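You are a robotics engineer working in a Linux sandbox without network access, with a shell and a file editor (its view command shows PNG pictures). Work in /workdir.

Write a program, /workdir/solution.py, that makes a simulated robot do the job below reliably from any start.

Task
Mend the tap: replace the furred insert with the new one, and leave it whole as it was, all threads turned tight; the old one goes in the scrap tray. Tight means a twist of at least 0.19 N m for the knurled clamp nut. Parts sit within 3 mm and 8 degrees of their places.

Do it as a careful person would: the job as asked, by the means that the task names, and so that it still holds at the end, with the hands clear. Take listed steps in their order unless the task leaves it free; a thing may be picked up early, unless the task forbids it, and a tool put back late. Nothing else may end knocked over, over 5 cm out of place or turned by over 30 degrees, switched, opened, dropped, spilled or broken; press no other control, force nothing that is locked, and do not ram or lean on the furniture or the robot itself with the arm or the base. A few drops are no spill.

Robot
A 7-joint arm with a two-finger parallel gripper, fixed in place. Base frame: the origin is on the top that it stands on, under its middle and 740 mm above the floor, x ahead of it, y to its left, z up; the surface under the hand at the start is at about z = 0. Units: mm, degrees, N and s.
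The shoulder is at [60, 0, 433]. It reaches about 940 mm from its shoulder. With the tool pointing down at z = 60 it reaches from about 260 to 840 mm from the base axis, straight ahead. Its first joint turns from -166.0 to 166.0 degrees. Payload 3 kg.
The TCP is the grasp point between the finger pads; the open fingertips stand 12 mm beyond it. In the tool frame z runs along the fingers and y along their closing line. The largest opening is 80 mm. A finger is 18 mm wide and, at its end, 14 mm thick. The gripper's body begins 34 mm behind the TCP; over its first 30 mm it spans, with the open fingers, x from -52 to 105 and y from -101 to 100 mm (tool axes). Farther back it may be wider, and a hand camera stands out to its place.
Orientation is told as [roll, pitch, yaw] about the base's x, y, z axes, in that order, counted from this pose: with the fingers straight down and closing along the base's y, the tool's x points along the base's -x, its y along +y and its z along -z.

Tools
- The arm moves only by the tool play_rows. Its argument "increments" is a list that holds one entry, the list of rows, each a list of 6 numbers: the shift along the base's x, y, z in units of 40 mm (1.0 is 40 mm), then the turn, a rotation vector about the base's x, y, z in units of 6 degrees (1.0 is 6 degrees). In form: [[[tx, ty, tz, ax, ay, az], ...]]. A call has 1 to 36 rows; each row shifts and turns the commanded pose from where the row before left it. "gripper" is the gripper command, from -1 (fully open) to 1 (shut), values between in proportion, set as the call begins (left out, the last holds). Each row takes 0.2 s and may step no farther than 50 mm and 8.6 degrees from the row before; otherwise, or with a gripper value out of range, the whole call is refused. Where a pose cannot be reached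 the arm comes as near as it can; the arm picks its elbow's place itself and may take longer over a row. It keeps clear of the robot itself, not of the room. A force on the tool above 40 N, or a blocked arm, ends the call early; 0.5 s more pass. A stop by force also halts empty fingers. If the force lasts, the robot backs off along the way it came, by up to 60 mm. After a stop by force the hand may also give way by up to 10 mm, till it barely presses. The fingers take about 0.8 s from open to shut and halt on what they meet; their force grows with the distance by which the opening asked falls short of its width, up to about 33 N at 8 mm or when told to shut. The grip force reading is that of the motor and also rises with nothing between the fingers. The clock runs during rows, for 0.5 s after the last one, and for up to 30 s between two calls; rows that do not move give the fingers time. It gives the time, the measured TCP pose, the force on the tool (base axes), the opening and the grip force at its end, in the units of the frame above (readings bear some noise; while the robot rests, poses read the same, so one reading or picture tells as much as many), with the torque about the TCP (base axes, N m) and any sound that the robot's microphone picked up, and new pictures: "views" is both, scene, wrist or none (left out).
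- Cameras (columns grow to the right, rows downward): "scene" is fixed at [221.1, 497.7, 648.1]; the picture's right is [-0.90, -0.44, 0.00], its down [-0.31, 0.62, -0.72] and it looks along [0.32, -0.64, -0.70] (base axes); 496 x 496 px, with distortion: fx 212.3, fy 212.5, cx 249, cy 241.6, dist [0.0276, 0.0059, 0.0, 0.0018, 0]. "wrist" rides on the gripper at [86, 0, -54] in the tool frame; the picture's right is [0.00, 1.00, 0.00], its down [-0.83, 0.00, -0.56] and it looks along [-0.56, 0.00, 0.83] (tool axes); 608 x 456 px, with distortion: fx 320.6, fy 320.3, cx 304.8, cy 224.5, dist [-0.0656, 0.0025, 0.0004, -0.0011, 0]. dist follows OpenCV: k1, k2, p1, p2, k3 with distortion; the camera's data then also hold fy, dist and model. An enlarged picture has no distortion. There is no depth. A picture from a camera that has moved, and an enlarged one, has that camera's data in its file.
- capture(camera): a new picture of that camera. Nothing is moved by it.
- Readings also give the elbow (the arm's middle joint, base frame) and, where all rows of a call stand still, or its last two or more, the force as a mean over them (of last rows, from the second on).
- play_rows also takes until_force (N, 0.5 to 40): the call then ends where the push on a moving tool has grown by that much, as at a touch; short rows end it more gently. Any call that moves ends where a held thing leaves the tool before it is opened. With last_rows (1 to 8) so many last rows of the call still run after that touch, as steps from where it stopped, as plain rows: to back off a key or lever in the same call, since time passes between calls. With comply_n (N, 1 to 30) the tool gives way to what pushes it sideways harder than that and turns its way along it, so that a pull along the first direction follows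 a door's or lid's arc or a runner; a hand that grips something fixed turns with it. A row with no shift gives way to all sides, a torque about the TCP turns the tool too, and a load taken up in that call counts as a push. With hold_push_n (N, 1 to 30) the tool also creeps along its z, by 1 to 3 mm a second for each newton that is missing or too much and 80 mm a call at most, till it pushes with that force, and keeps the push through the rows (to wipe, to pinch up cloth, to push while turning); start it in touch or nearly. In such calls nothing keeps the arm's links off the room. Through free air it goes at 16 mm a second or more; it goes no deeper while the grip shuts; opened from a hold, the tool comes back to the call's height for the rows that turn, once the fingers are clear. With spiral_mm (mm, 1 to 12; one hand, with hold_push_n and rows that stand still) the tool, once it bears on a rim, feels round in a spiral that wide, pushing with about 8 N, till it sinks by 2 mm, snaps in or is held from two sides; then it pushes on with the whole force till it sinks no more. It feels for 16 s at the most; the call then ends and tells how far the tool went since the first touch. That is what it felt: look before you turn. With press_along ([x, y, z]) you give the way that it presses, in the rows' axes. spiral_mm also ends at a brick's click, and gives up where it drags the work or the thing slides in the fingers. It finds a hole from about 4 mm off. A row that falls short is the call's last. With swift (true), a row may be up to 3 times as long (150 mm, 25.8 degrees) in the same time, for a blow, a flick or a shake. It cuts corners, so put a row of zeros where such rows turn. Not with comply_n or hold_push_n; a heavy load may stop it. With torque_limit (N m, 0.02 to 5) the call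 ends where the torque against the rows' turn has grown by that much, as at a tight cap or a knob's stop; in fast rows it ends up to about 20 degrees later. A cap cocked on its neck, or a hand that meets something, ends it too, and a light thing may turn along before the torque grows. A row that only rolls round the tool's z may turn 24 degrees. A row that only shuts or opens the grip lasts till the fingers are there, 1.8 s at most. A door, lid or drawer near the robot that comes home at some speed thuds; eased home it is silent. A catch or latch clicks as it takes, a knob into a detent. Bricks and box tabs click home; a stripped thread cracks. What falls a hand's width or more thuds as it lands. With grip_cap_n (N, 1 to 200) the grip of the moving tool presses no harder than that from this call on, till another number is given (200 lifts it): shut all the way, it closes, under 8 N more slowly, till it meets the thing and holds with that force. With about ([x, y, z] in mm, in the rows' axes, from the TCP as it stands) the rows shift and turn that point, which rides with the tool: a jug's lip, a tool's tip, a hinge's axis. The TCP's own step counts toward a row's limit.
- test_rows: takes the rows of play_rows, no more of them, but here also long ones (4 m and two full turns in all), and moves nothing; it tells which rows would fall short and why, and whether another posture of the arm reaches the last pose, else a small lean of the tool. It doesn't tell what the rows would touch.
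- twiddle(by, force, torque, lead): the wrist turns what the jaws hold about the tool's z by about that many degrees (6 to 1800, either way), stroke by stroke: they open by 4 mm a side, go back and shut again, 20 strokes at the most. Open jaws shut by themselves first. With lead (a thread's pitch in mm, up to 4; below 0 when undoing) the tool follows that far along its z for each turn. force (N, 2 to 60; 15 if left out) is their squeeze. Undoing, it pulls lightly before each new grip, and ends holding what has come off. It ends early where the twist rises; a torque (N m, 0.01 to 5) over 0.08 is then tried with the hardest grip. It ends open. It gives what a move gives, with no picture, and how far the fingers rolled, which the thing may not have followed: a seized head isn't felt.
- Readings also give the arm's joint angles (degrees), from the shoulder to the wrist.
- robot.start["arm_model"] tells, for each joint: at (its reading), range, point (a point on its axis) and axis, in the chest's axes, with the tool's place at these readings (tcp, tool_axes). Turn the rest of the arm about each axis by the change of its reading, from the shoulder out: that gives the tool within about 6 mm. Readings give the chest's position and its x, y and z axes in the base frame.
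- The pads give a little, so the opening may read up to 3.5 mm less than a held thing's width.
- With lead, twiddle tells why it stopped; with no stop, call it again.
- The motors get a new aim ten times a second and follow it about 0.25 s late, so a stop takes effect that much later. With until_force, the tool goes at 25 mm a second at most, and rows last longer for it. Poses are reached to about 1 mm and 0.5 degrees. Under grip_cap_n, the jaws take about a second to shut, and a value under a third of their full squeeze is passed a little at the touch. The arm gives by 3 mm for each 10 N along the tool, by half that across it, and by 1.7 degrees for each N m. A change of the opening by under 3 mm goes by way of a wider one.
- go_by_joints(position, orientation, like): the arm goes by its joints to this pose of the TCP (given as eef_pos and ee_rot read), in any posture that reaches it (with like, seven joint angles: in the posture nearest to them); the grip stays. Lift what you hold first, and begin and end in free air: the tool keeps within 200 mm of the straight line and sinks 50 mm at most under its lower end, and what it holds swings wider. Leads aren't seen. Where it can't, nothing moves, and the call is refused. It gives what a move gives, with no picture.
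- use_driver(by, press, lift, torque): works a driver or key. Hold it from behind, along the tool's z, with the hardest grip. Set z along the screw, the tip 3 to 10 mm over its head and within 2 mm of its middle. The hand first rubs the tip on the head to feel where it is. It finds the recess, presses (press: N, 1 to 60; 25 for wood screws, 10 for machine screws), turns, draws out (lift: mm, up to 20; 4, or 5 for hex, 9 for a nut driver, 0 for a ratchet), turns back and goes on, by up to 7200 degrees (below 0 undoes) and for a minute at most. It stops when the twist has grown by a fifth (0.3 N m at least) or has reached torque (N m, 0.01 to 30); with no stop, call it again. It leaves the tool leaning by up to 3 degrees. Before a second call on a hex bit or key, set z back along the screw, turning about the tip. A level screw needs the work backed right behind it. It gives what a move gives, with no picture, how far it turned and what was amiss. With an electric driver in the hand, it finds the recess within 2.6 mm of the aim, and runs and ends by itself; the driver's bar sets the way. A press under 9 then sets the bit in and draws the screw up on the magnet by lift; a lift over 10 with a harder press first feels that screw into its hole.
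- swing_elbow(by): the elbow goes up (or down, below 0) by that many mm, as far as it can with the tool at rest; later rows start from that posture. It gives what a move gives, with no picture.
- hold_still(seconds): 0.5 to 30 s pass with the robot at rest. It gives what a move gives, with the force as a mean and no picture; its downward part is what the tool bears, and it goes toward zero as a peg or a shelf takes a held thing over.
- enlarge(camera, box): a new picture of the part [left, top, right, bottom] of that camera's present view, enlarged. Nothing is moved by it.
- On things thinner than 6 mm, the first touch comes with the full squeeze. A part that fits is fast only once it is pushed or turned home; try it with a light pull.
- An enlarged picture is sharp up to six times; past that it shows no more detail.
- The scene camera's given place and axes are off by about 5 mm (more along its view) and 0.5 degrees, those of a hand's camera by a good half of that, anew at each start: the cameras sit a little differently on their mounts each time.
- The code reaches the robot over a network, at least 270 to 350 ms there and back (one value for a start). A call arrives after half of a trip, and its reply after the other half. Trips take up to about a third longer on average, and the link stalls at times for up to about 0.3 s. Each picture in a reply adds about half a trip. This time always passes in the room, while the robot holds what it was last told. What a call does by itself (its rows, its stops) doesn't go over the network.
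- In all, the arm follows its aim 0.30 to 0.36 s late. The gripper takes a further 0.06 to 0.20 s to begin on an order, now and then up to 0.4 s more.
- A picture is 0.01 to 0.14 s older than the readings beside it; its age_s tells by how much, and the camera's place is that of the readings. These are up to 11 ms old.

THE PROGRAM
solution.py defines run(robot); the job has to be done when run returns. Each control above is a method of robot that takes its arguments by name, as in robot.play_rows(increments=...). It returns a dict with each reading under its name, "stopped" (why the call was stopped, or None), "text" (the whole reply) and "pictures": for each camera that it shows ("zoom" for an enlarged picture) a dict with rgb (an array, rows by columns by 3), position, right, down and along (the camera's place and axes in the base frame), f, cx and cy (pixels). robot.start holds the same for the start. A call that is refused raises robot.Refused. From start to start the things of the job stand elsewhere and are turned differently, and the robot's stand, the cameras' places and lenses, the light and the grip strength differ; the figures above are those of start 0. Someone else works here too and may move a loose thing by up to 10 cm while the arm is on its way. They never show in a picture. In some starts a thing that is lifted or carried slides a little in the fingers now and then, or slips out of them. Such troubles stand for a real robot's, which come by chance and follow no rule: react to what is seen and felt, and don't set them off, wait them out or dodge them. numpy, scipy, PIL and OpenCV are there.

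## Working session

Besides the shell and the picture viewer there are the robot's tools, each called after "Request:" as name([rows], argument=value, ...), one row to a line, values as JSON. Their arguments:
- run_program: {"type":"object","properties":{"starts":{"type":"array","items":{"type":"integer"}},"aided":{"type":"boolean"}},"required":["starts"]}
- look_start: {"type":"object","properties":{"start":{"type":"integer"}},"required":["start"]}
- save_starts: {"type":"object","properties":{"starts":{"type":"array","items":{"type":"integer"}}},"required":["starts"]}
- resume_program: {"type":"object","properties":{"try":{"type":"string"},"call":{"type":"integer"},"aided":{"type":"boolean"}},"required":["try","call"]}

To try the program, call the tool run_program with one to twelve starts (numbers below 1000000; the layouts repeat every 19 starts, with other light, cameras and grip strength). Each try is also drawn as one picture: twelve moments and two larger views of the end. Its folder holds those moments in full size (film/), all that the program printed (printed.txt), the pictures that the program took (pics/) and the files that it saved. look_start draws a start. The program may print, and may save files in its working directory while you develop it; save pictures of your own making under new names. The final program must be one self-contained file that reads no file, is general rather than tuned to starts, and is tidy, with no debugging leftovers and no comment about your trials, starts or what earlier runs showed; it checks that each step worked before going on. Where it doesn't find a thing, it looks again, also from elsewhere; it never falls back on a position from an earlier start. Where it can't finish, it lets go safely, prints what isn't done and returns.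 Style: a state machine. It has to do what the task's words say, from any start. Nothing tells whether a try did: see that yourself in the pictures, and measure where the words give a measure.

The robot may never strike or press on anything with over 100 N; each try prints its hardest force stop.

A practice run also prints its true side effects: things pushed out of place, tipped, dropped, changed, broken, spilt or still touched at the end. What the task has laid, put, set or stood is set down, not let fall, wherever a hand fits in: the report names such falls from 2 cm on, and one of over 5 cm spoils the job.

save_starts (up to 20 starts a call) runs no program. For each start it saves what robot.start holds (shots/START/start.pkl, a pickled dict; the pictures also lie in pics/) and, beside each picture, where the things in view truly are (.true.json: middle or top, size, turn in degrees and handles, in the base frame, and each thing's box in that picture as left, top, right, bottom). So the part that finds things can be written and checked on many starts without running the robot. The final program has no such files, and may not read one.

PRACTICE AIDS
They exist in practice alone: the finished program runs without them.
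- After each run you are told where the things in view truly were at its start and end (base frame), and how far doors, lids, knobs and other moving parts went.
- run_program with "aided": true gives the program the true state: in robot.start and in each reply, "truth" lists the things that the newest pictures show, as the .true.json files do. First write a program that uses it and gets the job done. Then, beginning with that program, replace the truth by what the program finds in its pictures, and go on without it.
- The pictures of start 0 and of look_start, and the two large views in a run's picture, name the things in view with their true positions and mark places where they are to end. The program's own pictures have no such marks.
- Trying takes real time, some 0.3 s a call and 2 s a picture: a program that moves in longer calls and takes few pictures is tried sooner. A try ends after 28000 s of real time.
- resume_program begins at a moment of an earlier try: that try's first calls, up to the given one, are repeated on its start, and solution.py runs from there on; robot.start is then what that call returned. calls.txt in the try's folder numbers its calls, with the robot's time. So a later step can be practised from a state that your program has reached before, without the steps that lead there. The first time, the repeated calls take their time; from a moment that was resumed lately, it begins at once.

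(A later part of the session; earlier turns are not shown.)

```bash
cd /workdir; ls; cat build.sh; wc -l src/*; cat src/a_geometry.py src/b_things.py
```

```text
build.sh
bundle.py
dev.py
dims.json
dv.py
exp
ld.py
lg.sh
lst.py
mend.py
mk.sh
mont.py
pics
runs
shots
solution.py
src
src_v1
start0
state.pkl
#!/bin/bash
# build.sh [dev|final]
cat src/[a-y]_*.py > mend.py
[ "$1" = dev ] && cat mend.py src/z_dev.py > solution.py
[ "$1" = final ] && cp mend.py solution.py
python3 -c "import mend"
  149 src/a_geometry.py
   76 src/b_things.py
  296 src/c_vision.py
  229 src/d_arm.py
  190 src/e_bench.py
  377 src/f_job.py
   78 src/z_dev.py
 1395 total
"""Mends a mixer tap: strips it, swaps the furred insert and builds it up again.

Units are mm, degrees, N and s. Poses are 4 x 4 matrices in the base frame.
"""
import math
from dataclasses import dataclass, field
from itertools import chain

import cv2
import numpy as np
from numpy.linalg import inv, norm
from scipy import ndimage
from scipy.spatial.transform import Rotation


# ---------------------------------------------------------------- geometry

def pose(place=(0, 0, 0), yaw=0.0, pitch=0.0, roll=0.0):
    matrix = np.eye(4)
    matrix[:3, :3] = Rotation.from_euler("xyz", [roll, pitch, yaw], degrees=True).as_matrix()
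    matrix[:len(place), 3] = place
    return matrix


def nudge(change):
    """The pose made of a shift and a rotation vector in degrees."""
    matrix = pose(change[:3])
    matrix[:3, :3] = Rotation.from_rotvec(change[3:], degrees=True).as_matrix()
    return matrix


def raised(matrix, z):
    return pose((0, 0, z)) @ matrix


def moved_to(matrix, place):
    moved = matrix.copy()
    moved[:len(place), 3] = place
    return moved


def apart(a, b):
    """The level distance between two poses."""
    return norm(a[:2, 3] - b[:2, 3])


def apply(matrix, points):
    return np.asarray(points, float) @ matrix[:3, :3].T + matrix[:3, 3]


def wrap(angle, period=360.0):
    return (angle + period / 2) % period - period / 2


def yaw_of(matrix):
    return math.degrees(math.atan2(matrix[1, 0], matrix[0, 0]))


def tilt_of(matrix):
    return math.degrees(math.acos(np.clip(matrix[2, 2], -1, 1)))


def heading(angle):
    return np.array([math.cos(math.radians(angle)), math.sin(math.radians(angle))])


def circle(radius, z, x=0.0, y=0.0):
    """Points of a level circle, each with its tangent."""
    a = np.linspace(0, 2 * np.pi, int(np.clip(3 * radius, 12, 64)), endpoint=False)
    c, s = np.cos(a), np.sin(a)
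    return np.c_[x + radius * c, y + radius * s, z + 0 * a, -s, c, 0 * a]


def line(start, end, spacing=2.0):
    """Points of a straight edge, each with its tangent."""
    start, end = np.array(start, float), np.array(end, float)
    length = norm(end - start)
    share = np.linspace(0, 1, int(np.clip(length / spacing, 5, 40)) + 2)[1:-1, None]
    return np.hstack([start + share * (end - start), 0 * share + (end - start) / length])


def rectangle(x0, x1, y, z, corner=0.0, spacing=2.0):
    """The four sides of a level rectangle, without its rounded corners."""
    return [line((x0 + corner, -y, z), (x1 - corner, -y, z), spacing),
            line((x1, corner - y, z), (x1, y - corner, z), spacing),
            line((x1 - corner, y, z), (x0 + corner, y, z), spacing),
            line((x0, y - corner, z), (x0, corner - y, z), spacing)]


class Shape:
    """A thing's look: its sharp edges, and the solids that may hide them.

    drums are (radius, bottom, top) about the z axis, blocks (x0, x1, half width, bottom, top).
    """

    def __init__(self, edges=(), drums=(), blocks=()):
        self.edges, self.drums, self.blocks = list(edges), list(drums), list(blocks)

    def __add__(self, other):
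        return Shape(self.edges + other.edges, self.drums + other.drums,
                     self.blocks + other.blocks)

    def raised(self, z):
        return Shape([edge + [0, 0, z, 0, 0, 0] for edge in self.edges],
                     [(r, z0 + z, z1 + z) for r, z0, z1 in self.drums],
                     [(x0, x1, y, z0 + z, z1 + z) for x0, x1, y, z0, z1 in self.blocks])

    def bare(self):
        """The solids alone."""
        return Shape([], self.drums, self.blocks)

    def boxes(self):
        """The solids' bounding boxes, each as two opposite corners."""
        return ([((-r, -r, z0), (r, r, z1)) for r, z0, z1 in self.drums]
                + [((x0, -y, z0), (x1, y, z1)) for x0, x1, y, z0, z1 in self.blocks])

    def outline(self):
        """Points all over the outside."""
        rings = [circle(r, z) for r, z0, z1 in self.drums for z in np.arange(z1, z0, -20)]
        rims = [side for x0, x1, y, _, z1 in self.blocks for side in rectangle(x0, x1, y, z1)]
        return np.vstack(self.edges + rings + rims)[::3, :3]

    def seen_from(self, eye):
        """The edge points that can be seen from a place, with their tangents."""
        edges = np.vstack(self.edges)
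        return edges[~self.hides(edges[:, :3], eye)]

    def hides(self, points, eye, skin=0.4):
        ray = eye - points
        ray[np.abs(ray) < 1e-6] = 1e-6

        def span(axis, low, high):
            ends = (np.array([[low + skin], [high - skin]]) - points[:, axis]) / ray[:, axis]
            return ends.min(0), ends.max(0)

        def crossed(*spans):
            enter, leave = zip(*spans)
            return np.maximum(np.max(enter, 0), 0) < np.minimum(np.min(leave, 0), 1)

        hidden = np.zeros(len(points), bool)
        flat = (ray[:, :2] ** 2).sum(1)
        nearest = -(points[:, :2] * ray[:, :2]).sum(1) / flat
        miss = ((points[:, :2] + nearest[:, None] * ray[:, :2]) ** 2).sum(1)
        for radius, z0, z1 in self.drums:
            half = np.sqrt(np.maximum((radius - skin) ** 2 - miss, 0) / flat)
            hidden |= crossed((nearest - half, nearest + half), span(2, z0, z1))
        for x0, x1, y, z0, z1 in self.blocks:
            hidden |= crossed(span(0, x0, x1), span(1, -y, y), span(2, z0, z1))
        return hidden


# ---------------------------------------------------------------- the things

# The tap's origin is on the table under its column, with x along the spout.
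# A part's origin is the middle of its foot.
PLATE = Shape(rectangle(-73.2, 134, 59, 6.7, 3) + [circle(31.8, 12.2)]
              + [circle(6.1, 8.6, x, y) for x in (-60.2, 119.4) for y in (-45, 45)],
              drums=[(28, 8, 87.5)], blocks=[(-73, 134, 59, 0, 6.5), (0, 126, 13.5, 50, 70)])
SPOUT = Shape(rectangle(30, 125, 12.5, 68)[:3])
SEAT = Shape([circle(20.7, 98), circle(18.6, 98.9), circle(27.7, 87.7)], drums=[(20.7, 88, 98)])
INSERT = Shape([circle(17.45, 20.85), circle(17.4, 0), circle(4, 21.3, 0, 10.5),
                circle(4, 21.3, 0, -10.5)] + rectangle(-7.9, 7.9, 3, 26.9, 0.7),
               drums=[(17.4, 0, 21)], blocks=[(-7.9, 7.9, 3, 21, 27)])
STEM = Shape(rectangle(-4.93, 4.93, 4.93, 71.2, 0.7)
             + [line((x, y, 50), (x, y, 70)) for x in (-4.93, 4.93) for y in (-4.93, 4.93)],
             blocks=[(-5, 5, 5, 45, 71.2)])
BOSS = STEM + Shape([circle(11.65, 45.15)], drums=[(11.9, 30, 45)])
CARTRIDGE = BOSS + Shape([circle(17.6, 0.5), circle(17.6, 7.1), circle(17.6, 11.8),
                          circle(18.95, 23.4), circle(18.85, 30.75)],
                         drums=[(17.6, 0, 24), (18.9, 23.4, 30.7)])
NUT = Shape([circle(23.95, 0), circle(23.95, 54.3), circle(23, 55.45), circle(13.25, 55.35)],
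            drums=[(23.95, 0, 54.5)])
SHROUD = Shape([circle(27.8, 0), circle(25.75, 62.35), circle(13.45, 65.35)],
               drums=[(27.8, 0, 57), (25.7, 57, 62.3)])
RING = Shape([circle(16.35, 0), circle(16.45, 7.15), circle(8.65, 8)], drums=[(16.35, 0, 7.2)])
LEVER = Shape([circle(18.7, 0), circle(16.9, 23.85)] + rectangle(20, 90.5, 7.1, 20.4, 1)[:3]
              + rectangle(20, 90, 8.8, 18, 1)[::2],
              drums=[(18.7, 0, 22)], blocks=[(0, 91, 7.5, 10, 20)])
WHOLE = PLATE + SPOUT + SHROUD.raised(88) + RING.raised(156).bare() + LEVER.raised(163)
TRAY = Shape(rectangle(-64.7, 64.7, 54.7, 23, 12) + rectangle(-60.5, 60.5, 50.5, 25, 9))
TRAY_FLOOR = 4.0

# Weights for the logarithms of red, green and blue: on that colour the sum is 1 over the table's.
BLUE = (-4.5, 0.0, 4.5)
GREEN = (-6.0, 12.0, -6.0)


@dataclass(eq=False)
class Thing:
    """A loose thing: its look, how it is held and fitted, and where it is thought to be."""
    name: str
    shape: Shape
    radius: float
    height: float
    period: int = 0       # the turn after which it looks the same; 0 if it is round
    seat: float = 0.0     # the height of its foot as it sits loose in the tap
    mouth: float = 0.0    # the height that its foot must clear on the way in or out
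    grip: float = 0.0     # the TCP's height over its foot
    width: float = 0.0    # the opening that holds it
    tint: tuple = None
    likeness: float = 0.7  # the share of its edges that a picture must show
    keeps_turn: bool = True  # whether it goes back turned just as it came out
    rest: np.ndarray = field(default_factory=pose)  # how it lies on a level surface
    sag: np.ndarray = field(default_factory=pose)   # from its seat to its place in the whole tap
    pose: np.ndarray = None

    def fitted(self, tap):
        return raised(tap, self.seat) @ self.sag


class Things:
    def __init__(self):
        self.lever = Thing("lever", LEVER, 60, 26, 360, 164.5, 182, 14.5, 37.4, likeness=0.5,
                           rest=pose((0, 0, 2.5), pitch=7), sag=pose(pitch=3))
        self.ring = Thing("heat stop ring", RING, 17, 8, 0, 156, 182, 13.5, 31.7)
        self.shroud = Thing("shroud", SHROUD, 28, 66, 0, 88, 182, 63, 55, likeness=0.6)
        self.nut = Thing("clamp nut", NUT, 24, 56, 0, 94, 182, 56.5, 47.6, likeness=0.6,
                         keeps_turn=False, sag=pose((0, 0, -5)))
        self.cartridge = Thing("cartridge", CARTRIDGE, 19, 72, 90, 110, 116, 46.5, 23.5)
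        self.old = Thing("furred insert", INSERT, 18, 28, 180, 88, 99, 24.5, 33.6)
        self.new = Thing("new insert", INSERT, 18, 28, 180, 88, 99, 24.5, 33.6, BLUE,
                         keeps_turn=False)
        self.tray = Thing("scrap tray", TRAY, 85, 25, 180, tint=GREEN, likeness=0.4)
        self.stack = [self.lever, self.ring, self.shroud, self.nut, self.cartridge]
        self.all = self.stack + [self.old, self.new, self.tray]
```

```bash
cd /workdir; cat src/c_vision.py
```

```text
# ---------------------------------------------------------------- vision

# The side views of a finger's tip and of its root: out from the pad, and along the tool.
FINGER_PROFILES = [[(-1, 13), (16, 13), (16, -8), (-1, -8)],
                   [(3, -4), (16, -2), (30, -22), (30, -45), (13, -45), (10, -24)]]


class Camera:
    """The hand camera: where it rides on the tool, the error in that, and its colour cast."""

    def __init__(self, picture, tool):
        self.mount = inv(tool) @ self.stated(picture)
        self.lens = picture
        self.table_colour = np.zeros(3)
        self.forget()

    def forget(self):
        self.error = np.zeros(6)
        self.knowledge = np.diag(np.array([2.0, 2.0, 3.0, 0.35, 0.35, 0.35]) ** -2)

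    @staticmethod
    def stated(picture):
        matrix = pose(picture["position"])
        matrix[:3, :3] = np.transpose([picture["right"], picture["down"], picture["along"]])
        return matrix


def to_pixels(picture, points):
    """Projects points that are given in the camera's own axes."""
    depth = np.maximum(points[..., 2], 1e-3)
    x, y = (np.clip(points[..., i] / depth, -2, 2) for i in (0, 1))
    k1, k2, p1, p2, k3 = picture.get("dist", np.zeros(5))
    r = x * x + y * y
    gain = 1 + r * (k1 + r * (k2 + r * k3))
    x, y = (x * gain + 2 * p1 * x * y + p2 * (r + 2 * x * x),
            y * gain + 2 * p2 * x * y + p1 * (r + 2 * y * y))
    return np.stack([picture["cx"] + picture["f"] * x,
                     picture["cy"] + picture.get("fy", picture["f"]) * y], -1)


def sample(image, pixels, border=cv2.BORDER_CONSTANT):
    pixels = np.asarray(pixels, np.float32)
    return cv2.remap(image, pixels[..., 0], pixels[..., 1], cv2.INTER_LINEAR, borderMode=border)


def slopes(image):
    return [cv2.Scharr(image, cv2.CV_32F, dx, 1 - dx, scale=1 / 32) for dx in (1, 0)]


class View:
    """One picture of the hand camera, with the fingers masked out."""

    def __init__(self, camera, picture, opening):
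        self.camera, self.picture = camera, picture
        self.stated = camera.stated(picture)
        self.tool = self.stated @ inv(camera.mount)
        self.rgb = cv2.GaussianBlur(np.asarray(picture["rgb"], np.float32) / 255, (0, 0), 1.0)
        self.lab = cv2.cvtColor(self.rgb, cv2.COLOR_RGB2Lab)
        self.slopes = slopes(self.lab)
        self.usable = np.zeros(self.rgb.shape[:2], np.uint8)
        self.usable[3:-3, 3:-3] = 1
        for side in (-1, 1):
            for profile in FINGER_PROFILES:
                corners = [(x, side * (opening / 2 + y), z) for y, z in profile for x in (-11, 11)]
                outline = self.project(apply(self.tool, corners)).round().astype(np.int32)
                cv2.fillConvexPoly(self.usable, cv2.convexHull(outline), 0)

    @property
    def frame(self):
        return self.stated @ nudge(self.camera.error)

    @property
    def eye(self):
        return self.frame[:3, 3]

    def project(self, points):
        return to_pixels(self.picture, apply(inv(self.frame), points))

    def shows(self, pixels):
        return sample(self.usable, pixels) > 0

    def colours(self, points):
        """The logarithms of red, green and blue at a grid of points, and which of them show."""
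        pixels = self.project(points)
        return np.log(sample(self.rgb, pixels) + 0.016), self.shows(pixels)

    def edge_field(self, points):
        """Edges on a level grid of points: strength and doubled direction as a complex number."""
        pixels = self.project(points)
        gx, gy = slopes(sample(self.lab, pixels, cv2.BORDER_REPLICATE))
        field = (gx * gx - gy * gy + 2j * gx * gy).sum(-1)
        size = np.sqrt(np.abs(field))
        shown = ndimage.binary_erosion(self.shows(pixels))
        return field / (size + 1e-6) / (size + 2.0) * shown

    def match(self, shape, placed, reach):
        """Pairs a shape's edge points with the picture's edges within reach (mm) of them.

        Gives the points, their pixels, the edge's normal there, a weight, and the pixels to a mm.
        """
        edges = shape.seen_from(apply(inv(placed), self.eye))
        points = apply(placed, edges[:, :3])
        pixels = self.project(points)
        keep = self.shows(pixels[None])[0] if len(edges) else np.zeros(0, bool)
        if keep.sum() < 3:
            return None
        edges, points, pixels = edges[keep], points[keep], pixels[keep]
        along = self.project(apply(placed, edges[:, :3] + 0.1 * edges[:, 3:])) - pixels
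        along /= norm(along, axis=1, keepdims=True) + 1e-9
        across = along[:, ::-1] * [1, -1]
        scale = self.picture["f"] / norm(points - self.eye, axis=1)
        width = max(reach * np.median(scale), 2.0)
        steps = np.arange(-math.ceil(width) - 1, math.ceil(width) + 1.5)
        probes = pixels[:, None] + steps[:, None] * across[:, None]
        gx, gy = (sample(g, probes) for g in self.slopes)
        rise, drift = (norm(gx * d[:, None, :1] + gy * d[:, None, 1:], axis=2)
                       for d in (across, along))
        strength = np.maximum(rise - 2 * drift - 0.15, 0) * self.shows(probes)
        strength = strength / (strength + 1.0)
        before, middle, after = rise[:, :-2], rise[:, 1:-1], rise[:, 2:]
        merit = strength[:, 1:-1] * (middle >= before) * (middle > after)
        index = np.arange(len(edges)), (merit * np.exp(-(steps[1:-1] / width) ** 2)).argmax(1)
        bend = np.minimum(before + after - 2 * middle, -1e-6)[index]
        offset = steps[1:-1][index[1]] + np.clip((before - after)[index] / (2 * bend), -1, 1)
        return edges[:, :3], pixels + offset[:, None] * across, across, merit[index], scale


def search(shape, views, guess, half, cell, turns=(0,), count=1):
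    """Tries a shape at every place of a square round a guess; gives the best poses."""
    eye = np.mean([view.eye for view in views], 0)
    edges = shape.seen_from(apply(inv(guess), eye if half < 200 else guess[:3, 3] + [0, 0, 2e3]))
    edges = edges[np.abs(edges[:, 3:] @ guess[2, :3]) < 0.5]
    edges = edges[::max(1, len(edges) // 160)]
    arms, tangents = edges[:, :3] @ guess[:3, :3].T, edges[:, 3:] @ guess[:3, :3].T
    size = 2 * int(half / cell) + 1
    rim = int(norm(arms[:, :2], axis=1).max() / cell) + 2
    axis = (np.arange(size + 2 * rim) - size // 2 - rim) * cell
    gx, gy = np.meshgrid(axis, axis)
    levels = np.round(arms[:, 2] / cell).astype(int)
    fields = {}
    for level in set(levels):
        grid = np.dstack([gx, gy, 0 * gx + arms[levels == level, 2].mean()]) + guess[:3, 3]
        field = sum(view.edge_field(grid) for view in views)
        fields[level] = [cv2.GaussianBlur(part.astype(np.float32), (0, 0), 0.7)
                         for part in (field.real, field.imag)]
    best, best_turn = np.full((size, size), -np.inf), np.zeros((size, size))
    for turn in turns:
        spin = np.exp(1j * math.radians(turn))
        spots = (arms[:, 0] + 1j * arms[:, 1]) * spin / cell + rim * (1 + 1j)
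        facings = -((tangents[:, 0] + 1j * tangents[:, 1]) * spin) ** 2
        score = np.zeros((size, size), np.float32)
        for spot, facing, level in zip(spots, facings, levels):
            i, j = round(spot.imag), round(spot.real)
            for part, share in zip(fields[level], (facing.real, facing.imag)):
                score += np.float32(share) * part[i:i + size, j:j + size]
        best_turn[score > best] = turn
        best = np.maximum(best, score)
    peaks = np.argwhere(best == ndimage.maximum_filter(best, 7))
    found = []
    for i, j in sorted(peaks, key=lambda peak: -best[tuple(peak)])[:count]:
        placed = pose(yaw=best_turn[i, j]) @ guess
        placed[:3, 3] = guess[:3, 3] + [axis[j + rim], axis[i + rim], 0]
        found.append(placed)
    return found


def refine(shape, views, guess, freedom, reaches=(3, 2, 1.2, 0.8), calibrate=False):
    """Draws a pose onto the edges in the views; gives it and how well they agree (0 to 1).

    freedom holds how far the pose may be off: three shifts and three turns in its own axes.
    With calibrate, the camera's error is corrected as well.
    """
    camera = views[0].camera
    free = np.flatnonzero(np.r_[freedom, [calibrate] * 6])
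    prior = np.zeros((12, 12))
    prior[:6, :6] = np.diag(np.maximum(freedom, 1e-3) ** -2.0)
    prior[6:, 6:] = camera.knowledge
    start = np.r_[np.zeros(6), camera.error]
    state, normal, agreement = start.copy(), prior, 0.0
    for reach in reaches:
        pairs = [(view, view.match(shape, guess @ nudge(state[:6]), reach)) for view in views]
        pairs = [(view, *match) for view, match in pairs if match]
        if not pairs:
            break
        merit, scale = (np.concatenate([pair[i] for pair in pairs]) for i in (4, 5))

        def misses(x):
            placed, eye = guess @ nudge(x[:6]), nudge(x[6:])
            return np.concatenate([
                ((to_pixels(view.picture, apply(inv(view.stated @ eye) @ placed, points))
                  - pixels) * across).sum(1) for view, points, pixels, across, _, _ in pairs])

        miss = misses(state)
        jacobian = np.transpose([(misses(state + 0.01 * np.eye(12)[i]) - miss) / 0.01
                                 for i in free])
        noise = np.hypot(0.6, 0.25 * scale)
        step = np.zeros(len(free))
        for _ in range(6):
            left = miss + jacobian @ step
            spread = np.maximum(0.3 * reach * scale, 0.7)
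            weight = merit / (1 + (left / spread) ** 2) ** 2 / noise ** 2 / 4
            normal = prior[np.ix_(free, free)] + jacobian.T @ (weight[:, None] * jacobian)
            pull = jacobian.T @ (weight * miss) + (prior @ (state - start))[free]
            step = -np.linalg.solve(normal, pull)
        state[free] += step
        camera.error = state[6:].copy()
        agreement = np.mean((merit > 0.15) & (np.abs(left) < np.hypot(1.0, 0.5 * scale)))
    if calibrate and agreement:
        camera.knowledge = inv(inv(normal)[-6:, -6:])
    return guess @ nudge(state[:6]), agreement


def colours_on(views, placed, radius, z):
    """The colours that the views show on a circle about a pose."""
    spots = apply(placed, circle(radius, z)[None, :, :3])
    return np.vstack([colours[shown] for colours, shown in (v.colours(spots) for v in views)])


def has_tint(thing, views, placed):
    if thing.tint is None:
        return True
    seen = colours_on(views, placed, 0.7 * thing.radius, 0.75 * thing.height)
    return len(seen) > 0 and np.median((seen - views[0].camera.table_colour) @ thing.tint) > 1


def candidates(thing, views, centre, half):
    """The places in a wide square where a thing may stand on the table, the likeliest first."""
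    big = thing.radius > 40
    turns = np.arange(0, thing.period, 5) if big else (0,)
    guess = pose(centre[:2], 0 if thing.pose is None else yaw_of(thing.pose)) @ thing.rest
    places = search(thing.shape, views, guess, half, 4 if big else 2.5, turns,
                    60 if thing.tint else 8)
    places = [place for place in places if has_tint(thing, views, place)][:8]
    fits = [refine(thing.shape, views, place, [5, 5, 0, 0, 0, 6 * big], (5, 3, 2))
            for place in places]
    return [placed for placed, _ in sorted(fits, key=lambda fit: -fit[1])]


def turns_near(thing):
    """The turns to try about a thing's expected one."""
    span = min(thing.period / 2, 90 if thing.shape is INSERT else 45)
    return np.arange(-span, span + 1, 3)


def steadied(thing, placed, guess):
    """The cartridge's thin stem tells its turn only roughly, so a small change is not believed."""
    change = wrap(yaw_of(placed) - yaw_of(guess))
    return placed @ pose(yaw=-change) if thing.shape is CARTRIDGE and abs(change) < 6 else placed


def locate(thing, view, guess, half):
    """A standing thing's pose, if the view shows it within half (mm) of a guess."""
    freedom = [2, 2, 0, 0, 0, 5 * bool(thing.period)]
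    places = search(thing.shape, [view], guess, half, max(1, half / 15), turns_near(thing), 2)
    placed, agreement = max((refine(thing.shape, [view], place, freedom) for place in places),
                            key=lambda fit: fit[1])
    if agreement < thing.likeness or not has_tint(thing, [view], placed):
        return None
    return steadied(thing, placed, guess)


def locate_held(part, view, guess):
    """A part's pose between the fingers, where it may have turned, sunk or tipped."""
    freedom = np.array([2, 2, 1.5, 0, 0, 5.0 * bool(part.period)])
    place = search(part.shape, [view], guess, 4, 0.5, turns_near(part))[0]
    placed, agreement = refine(part.shape, [view], place, freedom)
    tipped, better = refine(part.shape, [view], placed, freedom + [1, 0, 0, 4, 4, 0])
    if part.shape is LEVER or (tilt_of(inv(placed) @ tipped) > 3 and better > agreement + 0.05):
        placed, agreement = tipped, better
    return steadied(part, placed, guess) if agreement >= part.likeness - 0.15 else None


def find_taps(views, centre, half):
    """The places where the whole tap may stand, the likeliest first."""
    places = search(WHOLE, views, pose(centre[:2]), half, 5, np.arange(0, 360, 4), 3)
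    fits = [refine(WHOLE, views, place, [8, 8, 0, 0, 0, 5], (8, 5, 3)) for place in places]
    return [placed for placed, _ in sorted(fits, key=lambda fit: -fit[1])]


def fit_tap(views, guess):
    """The whole tap's pose and agreement, with the camera's error found afresh on it."""
    views[0].camera.forget()
    return refine(WHOLE, views, guess, [20, 20, 0, 0, 0, 10], (8, 8, 6, 4, 3, 3, 2, 1.2), True)


def cluttered(views, grid):
    """Which points of a grid on the table show something other than the bare top."""
    colours, shown = (np.array(x) for x in zip(*(view.colours(grid) for view in views)))
    inner = norm(grid - grid.mean((0, 1)), axis=2) < 300
    red, green, blue = np.moveaxis(colours, -1, 0)
    redness, blueness, light = (x - np.median(x[shown & inner])
                                for x in (red - green, blue - green, green))
    bare = shown & (np.abs(redness) < 0.07) & (-0.2 < blueness) & (blueness < 0.045)
    return (bare & (light > -0.5)).sum(0) <= 0.55 * shown.sum(0)
```

```bash
cd /workdir; cat src/d_arm.py src/e_bench.py
```

```text
# ---------------------------------------------------------------- the arm

SHOULDER = np.array([60.0, 0.0, 433.0])
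DOWN = pose(pitch=180)
WIDE_OPEN = 80.0
MISS = np.repeat([40, 6], 3)   # mm and degrees to a unit of a row
LEAST_TWIST, MIDDLE_TWIST, MOST_TWIST = -90.0, 45.0, 180.0


class Setback(Exception):
    """A step did not work; it may be tried again."""


class Slipped(Setback):
    """The part has left the fingers."""


def bearing(place):
    return math.degrees(math.atan2(place[1] - SHOULDER[1], place[0] - SHOULDER[0]))


def twist_of(tool):
    """The hand's turn against the arm's own direction."""
    return wrap(yaw_of(tool @ DOWN) - bearing(tool[:, 3]) - MIDDLE_TWIST) + MIDDLE_TWIST


def upright(place, twist):
    """The tool's pose with the fingers straight down."""
    return pose(place, bearing(place) + twist) @ DOWN


def shortfall(tool):
    """How far a pose must move out from the base (in, below 0) to be well within reach."""
    out = np.r_[heading(bearing(tool[:, 3])), 0]
    offset = tool[:3, 3] - SHOULDER
    wrist = offset - 207 * tool[:3, 2] - 88 * (out - (out @ tool[:3, 2]) * tool[:3, 2])
    least, most = (math.sqrt(max(r * r - wrist[2] ** 2, 0)) - wrist @ out for r in (218, 703))
    return min(max(0, least, 228 - offset @ out), most)


def within_reach(tool):
    return pose(shortfall(tool) * heading(bearing(tool[:, 3]))) @ tool


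def in_reach(tool):
    return shortfall(tool) == 0 and LEAST_TWIST + 10 <= twist_of(tool) <= MOST_TWIST - 10


def between(start, end, shares):
    """Poses on the straight way from one to another, with the wrist turning within its range."""
    def terms(tool):
        lean = tool @ inv(upright(tool[:3, 3], twist_of(tool)))
        return np.r_[tool[:3, 3], twist_of(tool),
                     Rotation.from_matrix(lean[:3, :3]).as_rotvec(degrees=True)]

    first, last = terms(start), terms(end)
    mixes = (first + share * (last - first) for share in shares)
    return [moved_to(nudge(np.r_[0, 0, 0, x[4:]]) @ upright(x[:3], x[3]), x[:3]) for x in mixes]


def rows_through(poses):
    """The rows of play_rows that lead from the first pose through the others."""
    poses = np.array(poses)
    turns = Rotation.from_matrix(poses[1:, :3, :3] @ poses[:-1, :3, :3].transpose(0, 2, 1))
    return np.hstack([np.diff(poses[:, :3, 3], axis=0) / 40, turns.as_rotvec(degrees=True) / 6])


def leg(start, end, step=42.0, rate=8.0):
    """Poses to an end, at most step mm and rate degrees apart, with a soft start and stop."""
    count = max(norm(end[:3, 3] - start[:3, 3]) / step, abs(twist_of(end) - twist_of(start)) / rate)
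    ramp = 3 if step > 10 else 1
    while True:
        count = math.ceil(count) + 1
        speeds = np.minimum(np.minimum(np.arange(count) + 1, np.arange(count, 0, -1)), ramp)
        poses = between(start, end, np.cumsum(speeds) / speeds.sum())
        poses = [within_reach(tool) for tool in poses]
        rows = rows_through([within_reach(start)] + poses)
        over = max(norm(rows[:, :3], axis=1).max() * 40 / step,
                   norm(rows[:, 3:], axis=1).max() * 6 / rate)
        if over <= 1:
            return poses
        count = count * min(over, 1.2) - 0.5


class Arm:
    """Moves the hand, keeps its readings and takes its pictures."""

    def __init__(self, robot):
        self.robot = robot
        self.part = None    # what the fingers hold
        self.held = None    # its pose in the tool's frame
        self.read(robot.start)
        self.aim = self.tool
        self.camera = Camera(robot.start["pictures"]["wrist"], self.tool)

    def read(self, reply):
        roll, pitch, yaw = reply["ee_rot"]
        self.tool = pose(reply["eef_pos"], yaw, pitch, roll) @ DOWN
        self.opening = reply["grip_width"]
        self.torque = reply["moment"][2]
        self.joints = reply["joint angles"]

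    def is_bent(self):
        """Whether the elbow or the wrist has drifted far out of the arm's upright plane."""
        return max(abs(self.joints[2]), abs(self.joints[4])) > 35

    def straighten(self):
        """Takes the plain posture for the hand's upright pose; needs free air all round."""
        place = self.aim[:3, 3]
        like = [bearing(place), 0, 0, self.joints[3], 0, 50, -twist_of(self.aim)]
        self.read(self.robot.go_by_joints(position=place.tolist(), like=like,
                                          orientation=[0, 0, yaw_of(self.aim @ DOWN)]))

    def reaches(self, tool):
        """Asks the arm whether it can come down to a pose from where it is."""
        ends = [raised(end, max(0, 220 - end[2, 3])) for end in (self.aim, tool)]
        way = [within_reach(step) for step in between(*ends, np.linspace(0, 1, 5))]
        rows = rows_through([self.aim] + way + [raised(tool, -5)])
        return f"{len(rows)} (row" not in self.robot.test_rows(increments=[rows.tolist()])["text"]

    def first_in_reach(self, options):
        """Of (merit, pose) pairs, the best pose that the arm reaches."""
        tools = [tool for _, tool in sorted(options, key=lambda option: -option[0])]
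        if not tools:
            raise Setback("no pose for the hand is within reach")
        return next(filter(self.reaches, tools[:8] + tools[8:80:4]), tools[0])

    def follow(self, poses, opening=None, **options):
        """Plays the rows through the poses; tells whether a touch or twist ended them early."""
        if opening is not None:
            options["gripper"] = float(np.clip(1 - opening / 40, -1, 1))
        guarded = options.keys() & {"until_force", "torque_limit", "hold_push_n"}
        stopped = None
        while poses and not stopped:
            batch, poses = poses[:36], poses[36:]
            rows = rows_through([self.aim] + batch)
            reply = self.robot.play_rows(increments=[rows.tolist()], **options)
            self.read(reply)
            stopped = reply["stopped"] or ""
            miss = rows_through([self.tool, batch[-1]])
            short = "out of reach" in reply["text"] and not stopped and norm(miss * MISS) > 4
            if "row's line" in stopped:
                self.aim = raised(batch[-1], self.tool[2, 3] - batch[-1][2, 3])
            elif stopped or short or "hold_push_n" in options:
                self.aim = self.tool
            else:
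                self.aim = batch[-1]
            if self.part:
                self.part.pose = self.tool @ self.held
                if self.opening < self.part.width - 6:
                    raise Slipped(f"the {self.part.name} slipped from the fingers")
            if short or (stopped and not guarded):
                raise Setback(stopped or "a pose was out of reach")
        return bool(stopped)

    def move(self, *goals, opening=None, wary=False):
        """Goes by way of the goals; when wary, slowly and only until it touches something."""
        goals = [within_reach(goal) for goal in goals]
        poses = [tool for start, end in zip([self.aim] + goals, goals) for tool in leg(start, end)]
        if self.follow(poses, opening, **({"until_force": 8} if wary else {})):
            raise Setback("the hand met something on its way")

    def ease(self, goal, opening=None):
        """Comes slowly to a pose in free air nearby, and learns from what it is missed by."""
        for _ in range(3):
            self.follow(leg(self.aim, goal, 5, 3) + [goal], opening)
            close = norm(self.tool[:3, 3] - goal[:3, 3]) < 1.5
            self.aim = between(self.aim, self.tool, [0.35 if close else 0.8])[0]
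            if close:
                return

    def feel(self, z, force, step=5.0, slow=0.0):
        """Goes straight up or down to a height, the last mm slowly; tells whether it touched."""
        end = raised(self.aim, z - self.aim[2, 3])
        if slow and self.aim[2, 3] > z + slow:
            poses = leg(self.aim, raised(end, slow), step) + leg(raised(end, slow), end, 2)
        else:
            poses = leg(self.aim, end, 2 if slow else step)
        return self.follow(poses, until_force=force)

    def spin(self, twist, rise=0.0, rate=22.0, **options):
        """Turns the hand on the spot."""
        start = upright(self.aim[:3, 3], twist_of(self.aim))
        end = upright(self.aim[:3, 3] + [0, 0, rise], twist)
        return self.follow([start] + leg(start, end, 5, rate), **options)

    def shut_on(self, part):
        """Closes the fingers and makes sure that they hold the part."""
        self.follow([self.aim], opening=0)
        if abs(self.opening - part.width) > 3.5:
            self.follow([self.aim], opening=part.width + 26)
            raise Setback(f"the fingers did not close on the {part.name}")
        self.part, self.held = part, inv(self.tool) @ part.pose
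        self.held[1, 3] = 0

    def let_go(self, gap=24.0):
        self.part = None
        self.follow([self.aim], opening=self.opening + gap)

    def look(self):
        picture = self.robot.capture(camera="wrist")["pictures"]["wrist"]
        return View(self.camera, picture, self.opening)

    def look_at(self, thing, placed, margin):
        """An enlarged view of the room that a thing takes at a pose, with a margin round it."""
        low, high = (f(thing.shape.outline(), 0) for f in (np.min, np.max))
        corners = np.array(np.meshgrid(*zip(low - [margin, margin, 0], high + [margin, margin, 0])))
        to_camera = inv(self.tool @ self.camera.mount) @ placed
        pixels = to_pixels(self.camera.lens, apply(to_camera, corners.reshape(3, -1).T))
        size = np.array(self.camera.lens["rgb"].shape[1::-1])
        pixels = np.clip(pixels, 0, size)
        half = size / 2 * np.clip((np.ptp(pixels, axis=0) / size).max(), 1 / 6, 1)
        if half[0] > 0.45 * size[0]:
            return self.look()
        middle = np.clip((pixels.min(0) + pixels.max(0)) / 2, half, size - half)
        box = [int(x) for x in np.r_[middle - half, middle + half]]
        picture = self.robot.enlarge(camera="wrist", box=box)["pictures"]["zoom"]
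        return View(self.camera, picture, self.opening)

    def look_round(self, take=None):
        """Views to four sides from where the hand stands."""
        twists = np.linspace(LEAST_TWIST, MOST_TWIST, 4)
        views = []
        for twist in twists if twist_of(self.aim) < MIDDLE_TWIST else twists[::-1]:
            self.spin(twist)
            views.append((take or self.look)())
        return views


# ---------------------------------------------------------------- room to move

HAND_BOXES = [((-52, -101, -150), (40, 101, -34)), ((0, -60, -150), (112, 60, -34))]
WRIST_BOX = [((-250, -100, 135), (40, 100, 500))]
CLUTTER_HEIGHT = 300.0
STAND_RADIUS, STAND_HEIGHT = 300.0, 110.0   # the robot's own stand
HOVER = 65.0


def gap_to(boxes, frame, points):
    """The least distance from boxes in a frame to the points; below 0 if some lie inside."""
    local = apply(inv(frame), points)
    gaps = []
    for low, high in boxes:
        outside = np.maximum(low - local, local - high)
        gaps.append(norm(np.maximum(outside, 0), axis=1) + np.minimum(outside.max(1), 0))
    return np.min(gaps, initial=200.0)


def clearance(tool, opening, points, part=None, held=None):
    """The least distance from the hand and a held part to the points."""
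    half = opening / 2
    fingers = [((-9, -half - 14, -5), (9, half + 14, 12)),
               ((-11, -half - 30, -34), (11, half + 30, -5))]
    points = points[np.abs(points[:, :2] - tool[:2, 3]).max(1) < 200]
    return min(gap_to(HAND_BOXES + fingers, tool, points),
               gap_to(part.shape.boxes(), tool @ held, points) if part else np.inf)


def wrist_clearance(place, points):
    return gap_to(WRIST_BOX, pose(place, bearing(place)), points)


class Bench:
    """What stands on the table, and the ways and poses that keep clear of it."""

    CELL, HALF = 5.0, 520.0

    def __init__(self, things):
        self.things = things
        self.tap = None
        self.clutter = np.zeros((0, 3))
        self.tried = []   # places that were chosen for parking

    def map_clutter(self, views):
        """Takes whatever is neither bare table nor a known thing to be a tall obstacle."""
        axis = np.arange(-self.HALF, self.HALF + 1, self.CELL)
        self.grid = np.dstack(np.meshgrid(axis, axis, 0)) + self.tap[:3, 3]
        blocked = cluttered(views, self.grid)
        for placed, low, high in ((self.tap, (-90, -75), (165, 75)),
                                  (self.things.tray.pose, (-80, -70), (80, 70)),
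                                  (self.things.new.pose, (-32, -32), (32, 32))):
            local = apply(inv(placed), self.grid)[..., :2]
            blocked &= ~((local > low) & (local < high)).all(2)
        blocked = ndimage.binary_opening(blocked, iterations=2)
        blocked |= ndimage.binary_fill_holes(ndimage.binary_closing(blocked, iterations=4))
        self.room = ndimage.distance_transform_edt(~blocked) * self.CELL
        rim = self.grid[blocked & ~ndimage.binary_erosion(blocked, border_value=1)][::2]
        walls = np.vstack([rim + [0, 0, z] for z in np.arange(CLUTTER_HEIGHT, 0, -29)])
        by_stand = norm(walls[:, :2], axis=1) < STAND_RADIUS
        self.clutter = walls[~by_stand | (walls[:, 2] < STAND_HEIGHT)]

    def is_open(self, placed):
        """Whether a place lies on the open table."""
        gaps = norm(self.grid[..., :2] - placed[:2, 3], axis=2)
        return gaps.min() < self.CELL and self.room.flat[gaps.argmin()] > 15

    def solids(self, without=None):
        """Points all over the tap and the loose things."""
        points = [apply(thing.pose, thing.shape.outline()) for thing in self.things.all
                  if thing.pose is not None and thing is not without]
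        if self.tap is not None:
            points.append(apply(self.tap, (PLATE + SEAT).outline()))
        return np.vstack(points + [np.zeros((0, 3))])

    def on_tap(self, part):
        return apart(part.pose, self.tap) < 12 and part.pose[2, 3] > 60

    def route(self, arm, goal, opening):
        """The corners of the lowest way up, across and down that keeps clear of everything."""
        solids = self.solids(arm.part)

        def gaps(poses, points):
            return [clearance(tool, opening, points, arm.part, arm.held) for tool in poses]

        lowest = max(arm.aim[2, 3], goal[2, 3])
        for z in np.arange(lowest, max(lowest + 1, CLUTTER_HEIGHT + 130), 12):
            ends = [within_reach(raised(tool, z - tool[2, 3])) for tool in (arm.aim, goal)]
            across = [within_reach(tool) for tool in between(*ends, np.linspace(0, 1, 20))]
            beside = np.minimum(gaps(across, self.clutter),
                                [wrist_clearance(tool[:3, 3], self.clutter) for tool in across])
            if (min(gaps(across, solids)) > 14
                    and min(beside) > min(14, beside[0] - 5, beside[-1] - 5)):
                break
        return [end for end, tool in zip(ends, (arm.aim, goal)) if z > tool[2, 3] + 1] + [goal]

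    def leeway(self, tool, opening, solids, enough):
        """How well the hand keeps clear; the clutter counts less, as it is mapped too large."""
        return (min(clearance(tool, opening, solids), enough)
                + 0.5 * min(clearance(tool, opening, self.clutter) - enough, 0))

    def grasp(self, part, arm, leans=(0,)):
        """The pose in which to take a part, and the room that the hand has in it."""
        stand, solids = part.pose, self.solids(part)
        if self.on_tap(part):
            stand, solids = pose((*part.pose[:2, 3], part.seat), yaw_of(part.pose)), solids[:0]
        turns = range(0, 360, 15)
        if part.shape is LEVER:
            turns = [min((0, 180), key=lambda turn: abs(
                twist_of(self.tap @ pose(yaw=turn) @ DOWN) - MIDDLE_TWIST))]
        options = []
        for lean in leans:
            for turn in turns:
                grip = pose((0, 0, part.grip), turn, lean) @ DOWN
                tool = stand @ grip
                merit = (self.leeway(tool, part.width + 26, solids, 25)
                         - 0.1 * abs(lean) - 500 * (not in_reach(tool))
                         - 8 * (part.keeps_turn and not in_reach(part.fitted(self.tap) @ grip))
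                         - 0.04 * abs(twist_of(tool) - MIDDLE_TWIST)
                         - 0.02 * abs(twist_of(tool) - twist_of(arm.aim)))
                options.append((merit, tool))
        tool = arm.first_in_reach(options)
        return tool, clearance(tool, part.width + 26, solids)

    @staticmethod
    def fitting(part, held, target, twist):
        """The tool's pose that puts a held part at a pose in the tap, nearest to a twist."""
        options = []
        for turn in range(0, 360, max(part.period, 180) if part.period else 5):
            tool = target @ pose(yaw=turn) @ inv(held)
            cost = abs(wrap(turn)) if part.keeps_turn else abs(twist_of(tool) - twist)
            options.append((cost + 500 * (not in_reach(tool)), tool))
        return min(options, key=lambda option: option[0])[1]

    def parking(self, part, arm):
        """The tool's pose that stands the held part on free table, out of later steps' way."""
        for _ in range(8):
            tool = self.free_stand(part, arm.held, twist_of(arm.aim))
            self.tried.append(tool[:2, 3])
            if arm.reaches(tool):
                return tool
        raise Setback(f"no free place for the {part.name} is within reach")

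    def free_stand(self, part, held, twist):
        obstacles = np.vstack([self.solids(part), self.clutter])
        places = self.grid[::3, ::3][self.room[::3, ::3] > 60]
        spread = norm(places[:, :2], axis=1)
        places = places[(370 < spread) & (spread < 740)]
        way = norm(places - self.tap[:3, 3], axis=1)
        places, way = places[way.argsort()], np.sort(way)
        for farthest, margin in ((260, 26), (300, 18), (340, 12)):
            free = (125 < way) & (way < farthest)
            for spot in self.tried:
                free &= norm(places[:, :2] - spot, axis=1) > 35
            for other in self.things.all:
                if other is not part and not self.on_tap(other):
                    least = other.radius + part.radius + 2 * margin
                    if other in (self.things.new, self.things.tray) and part.height > 40:
                        least = max(least, 120 + part.radius + margin)
                    free &= norm(places[:, :2] - other.pose[:2, 3], axis=1) > least
            for place in places[free]:
                if wrist_clearance(place, self.clutter) < margin:
                    continue
                tools = [pose(place, turn) @ part.rest @ inv(held) for turn in range(0, 360, 30)]
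                tools = [tool for tool in tools if abs(twist_of(tool) - MIDDLE_TWIST) < 85]
                for tool in sorted(tools, key=lambda x: abs(twist_of(x) - twist)):
                    if clearance(tool, part.width + 26, obstacles, part, held) > margin:
                        return tool
        raise Setback(f"there is no free place for the {part.name}")

    def in_tray(self, part, arm):
        """The tool's pose that stands the held part in the tray, as near its middle as it can."""
        solids, tray = self.solids(part), self.things.tray.pose
        lean_axis = np.r_[heading(bearing(tray[:, 3]) - 90), 0]
        stands = []
        for lean in (0, 8, 16, 24):
            lift = TRAY_FLOOR + part.radius * math.sin(math.radians(lean))
            for x, y in np.mgrid[-32:33:8, -24:25:8].reshape(2, -1).T:
                stand = moved_to(nudge(np.r_[0, 0, 0, lean * lean_axis]), apply(tray, (x, y, lift)))
                if shortfall(stand @ inv(arm.held)) == 0:
                    stands.append((0.15 * math.hypot(x, y) + 0.3 * lean, stand))
        options = []
        for cost, stand in sorted(stands, key=lambda option: option[0])[:42:2]:
            tools = [stand @ pose(yaw=turn) @ inv(arm.held) for turn in range(0, 360, 15)]
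            options += [(self.leeway(tool, part.width + 12, solids, 15) - cost
                         - 0.02 * abs(twist_of(tool) - MIDDLE_TWIST), tool)
                        for tool in tools if in_reach(tool)]
        return arm.first_in_reach(options)
```

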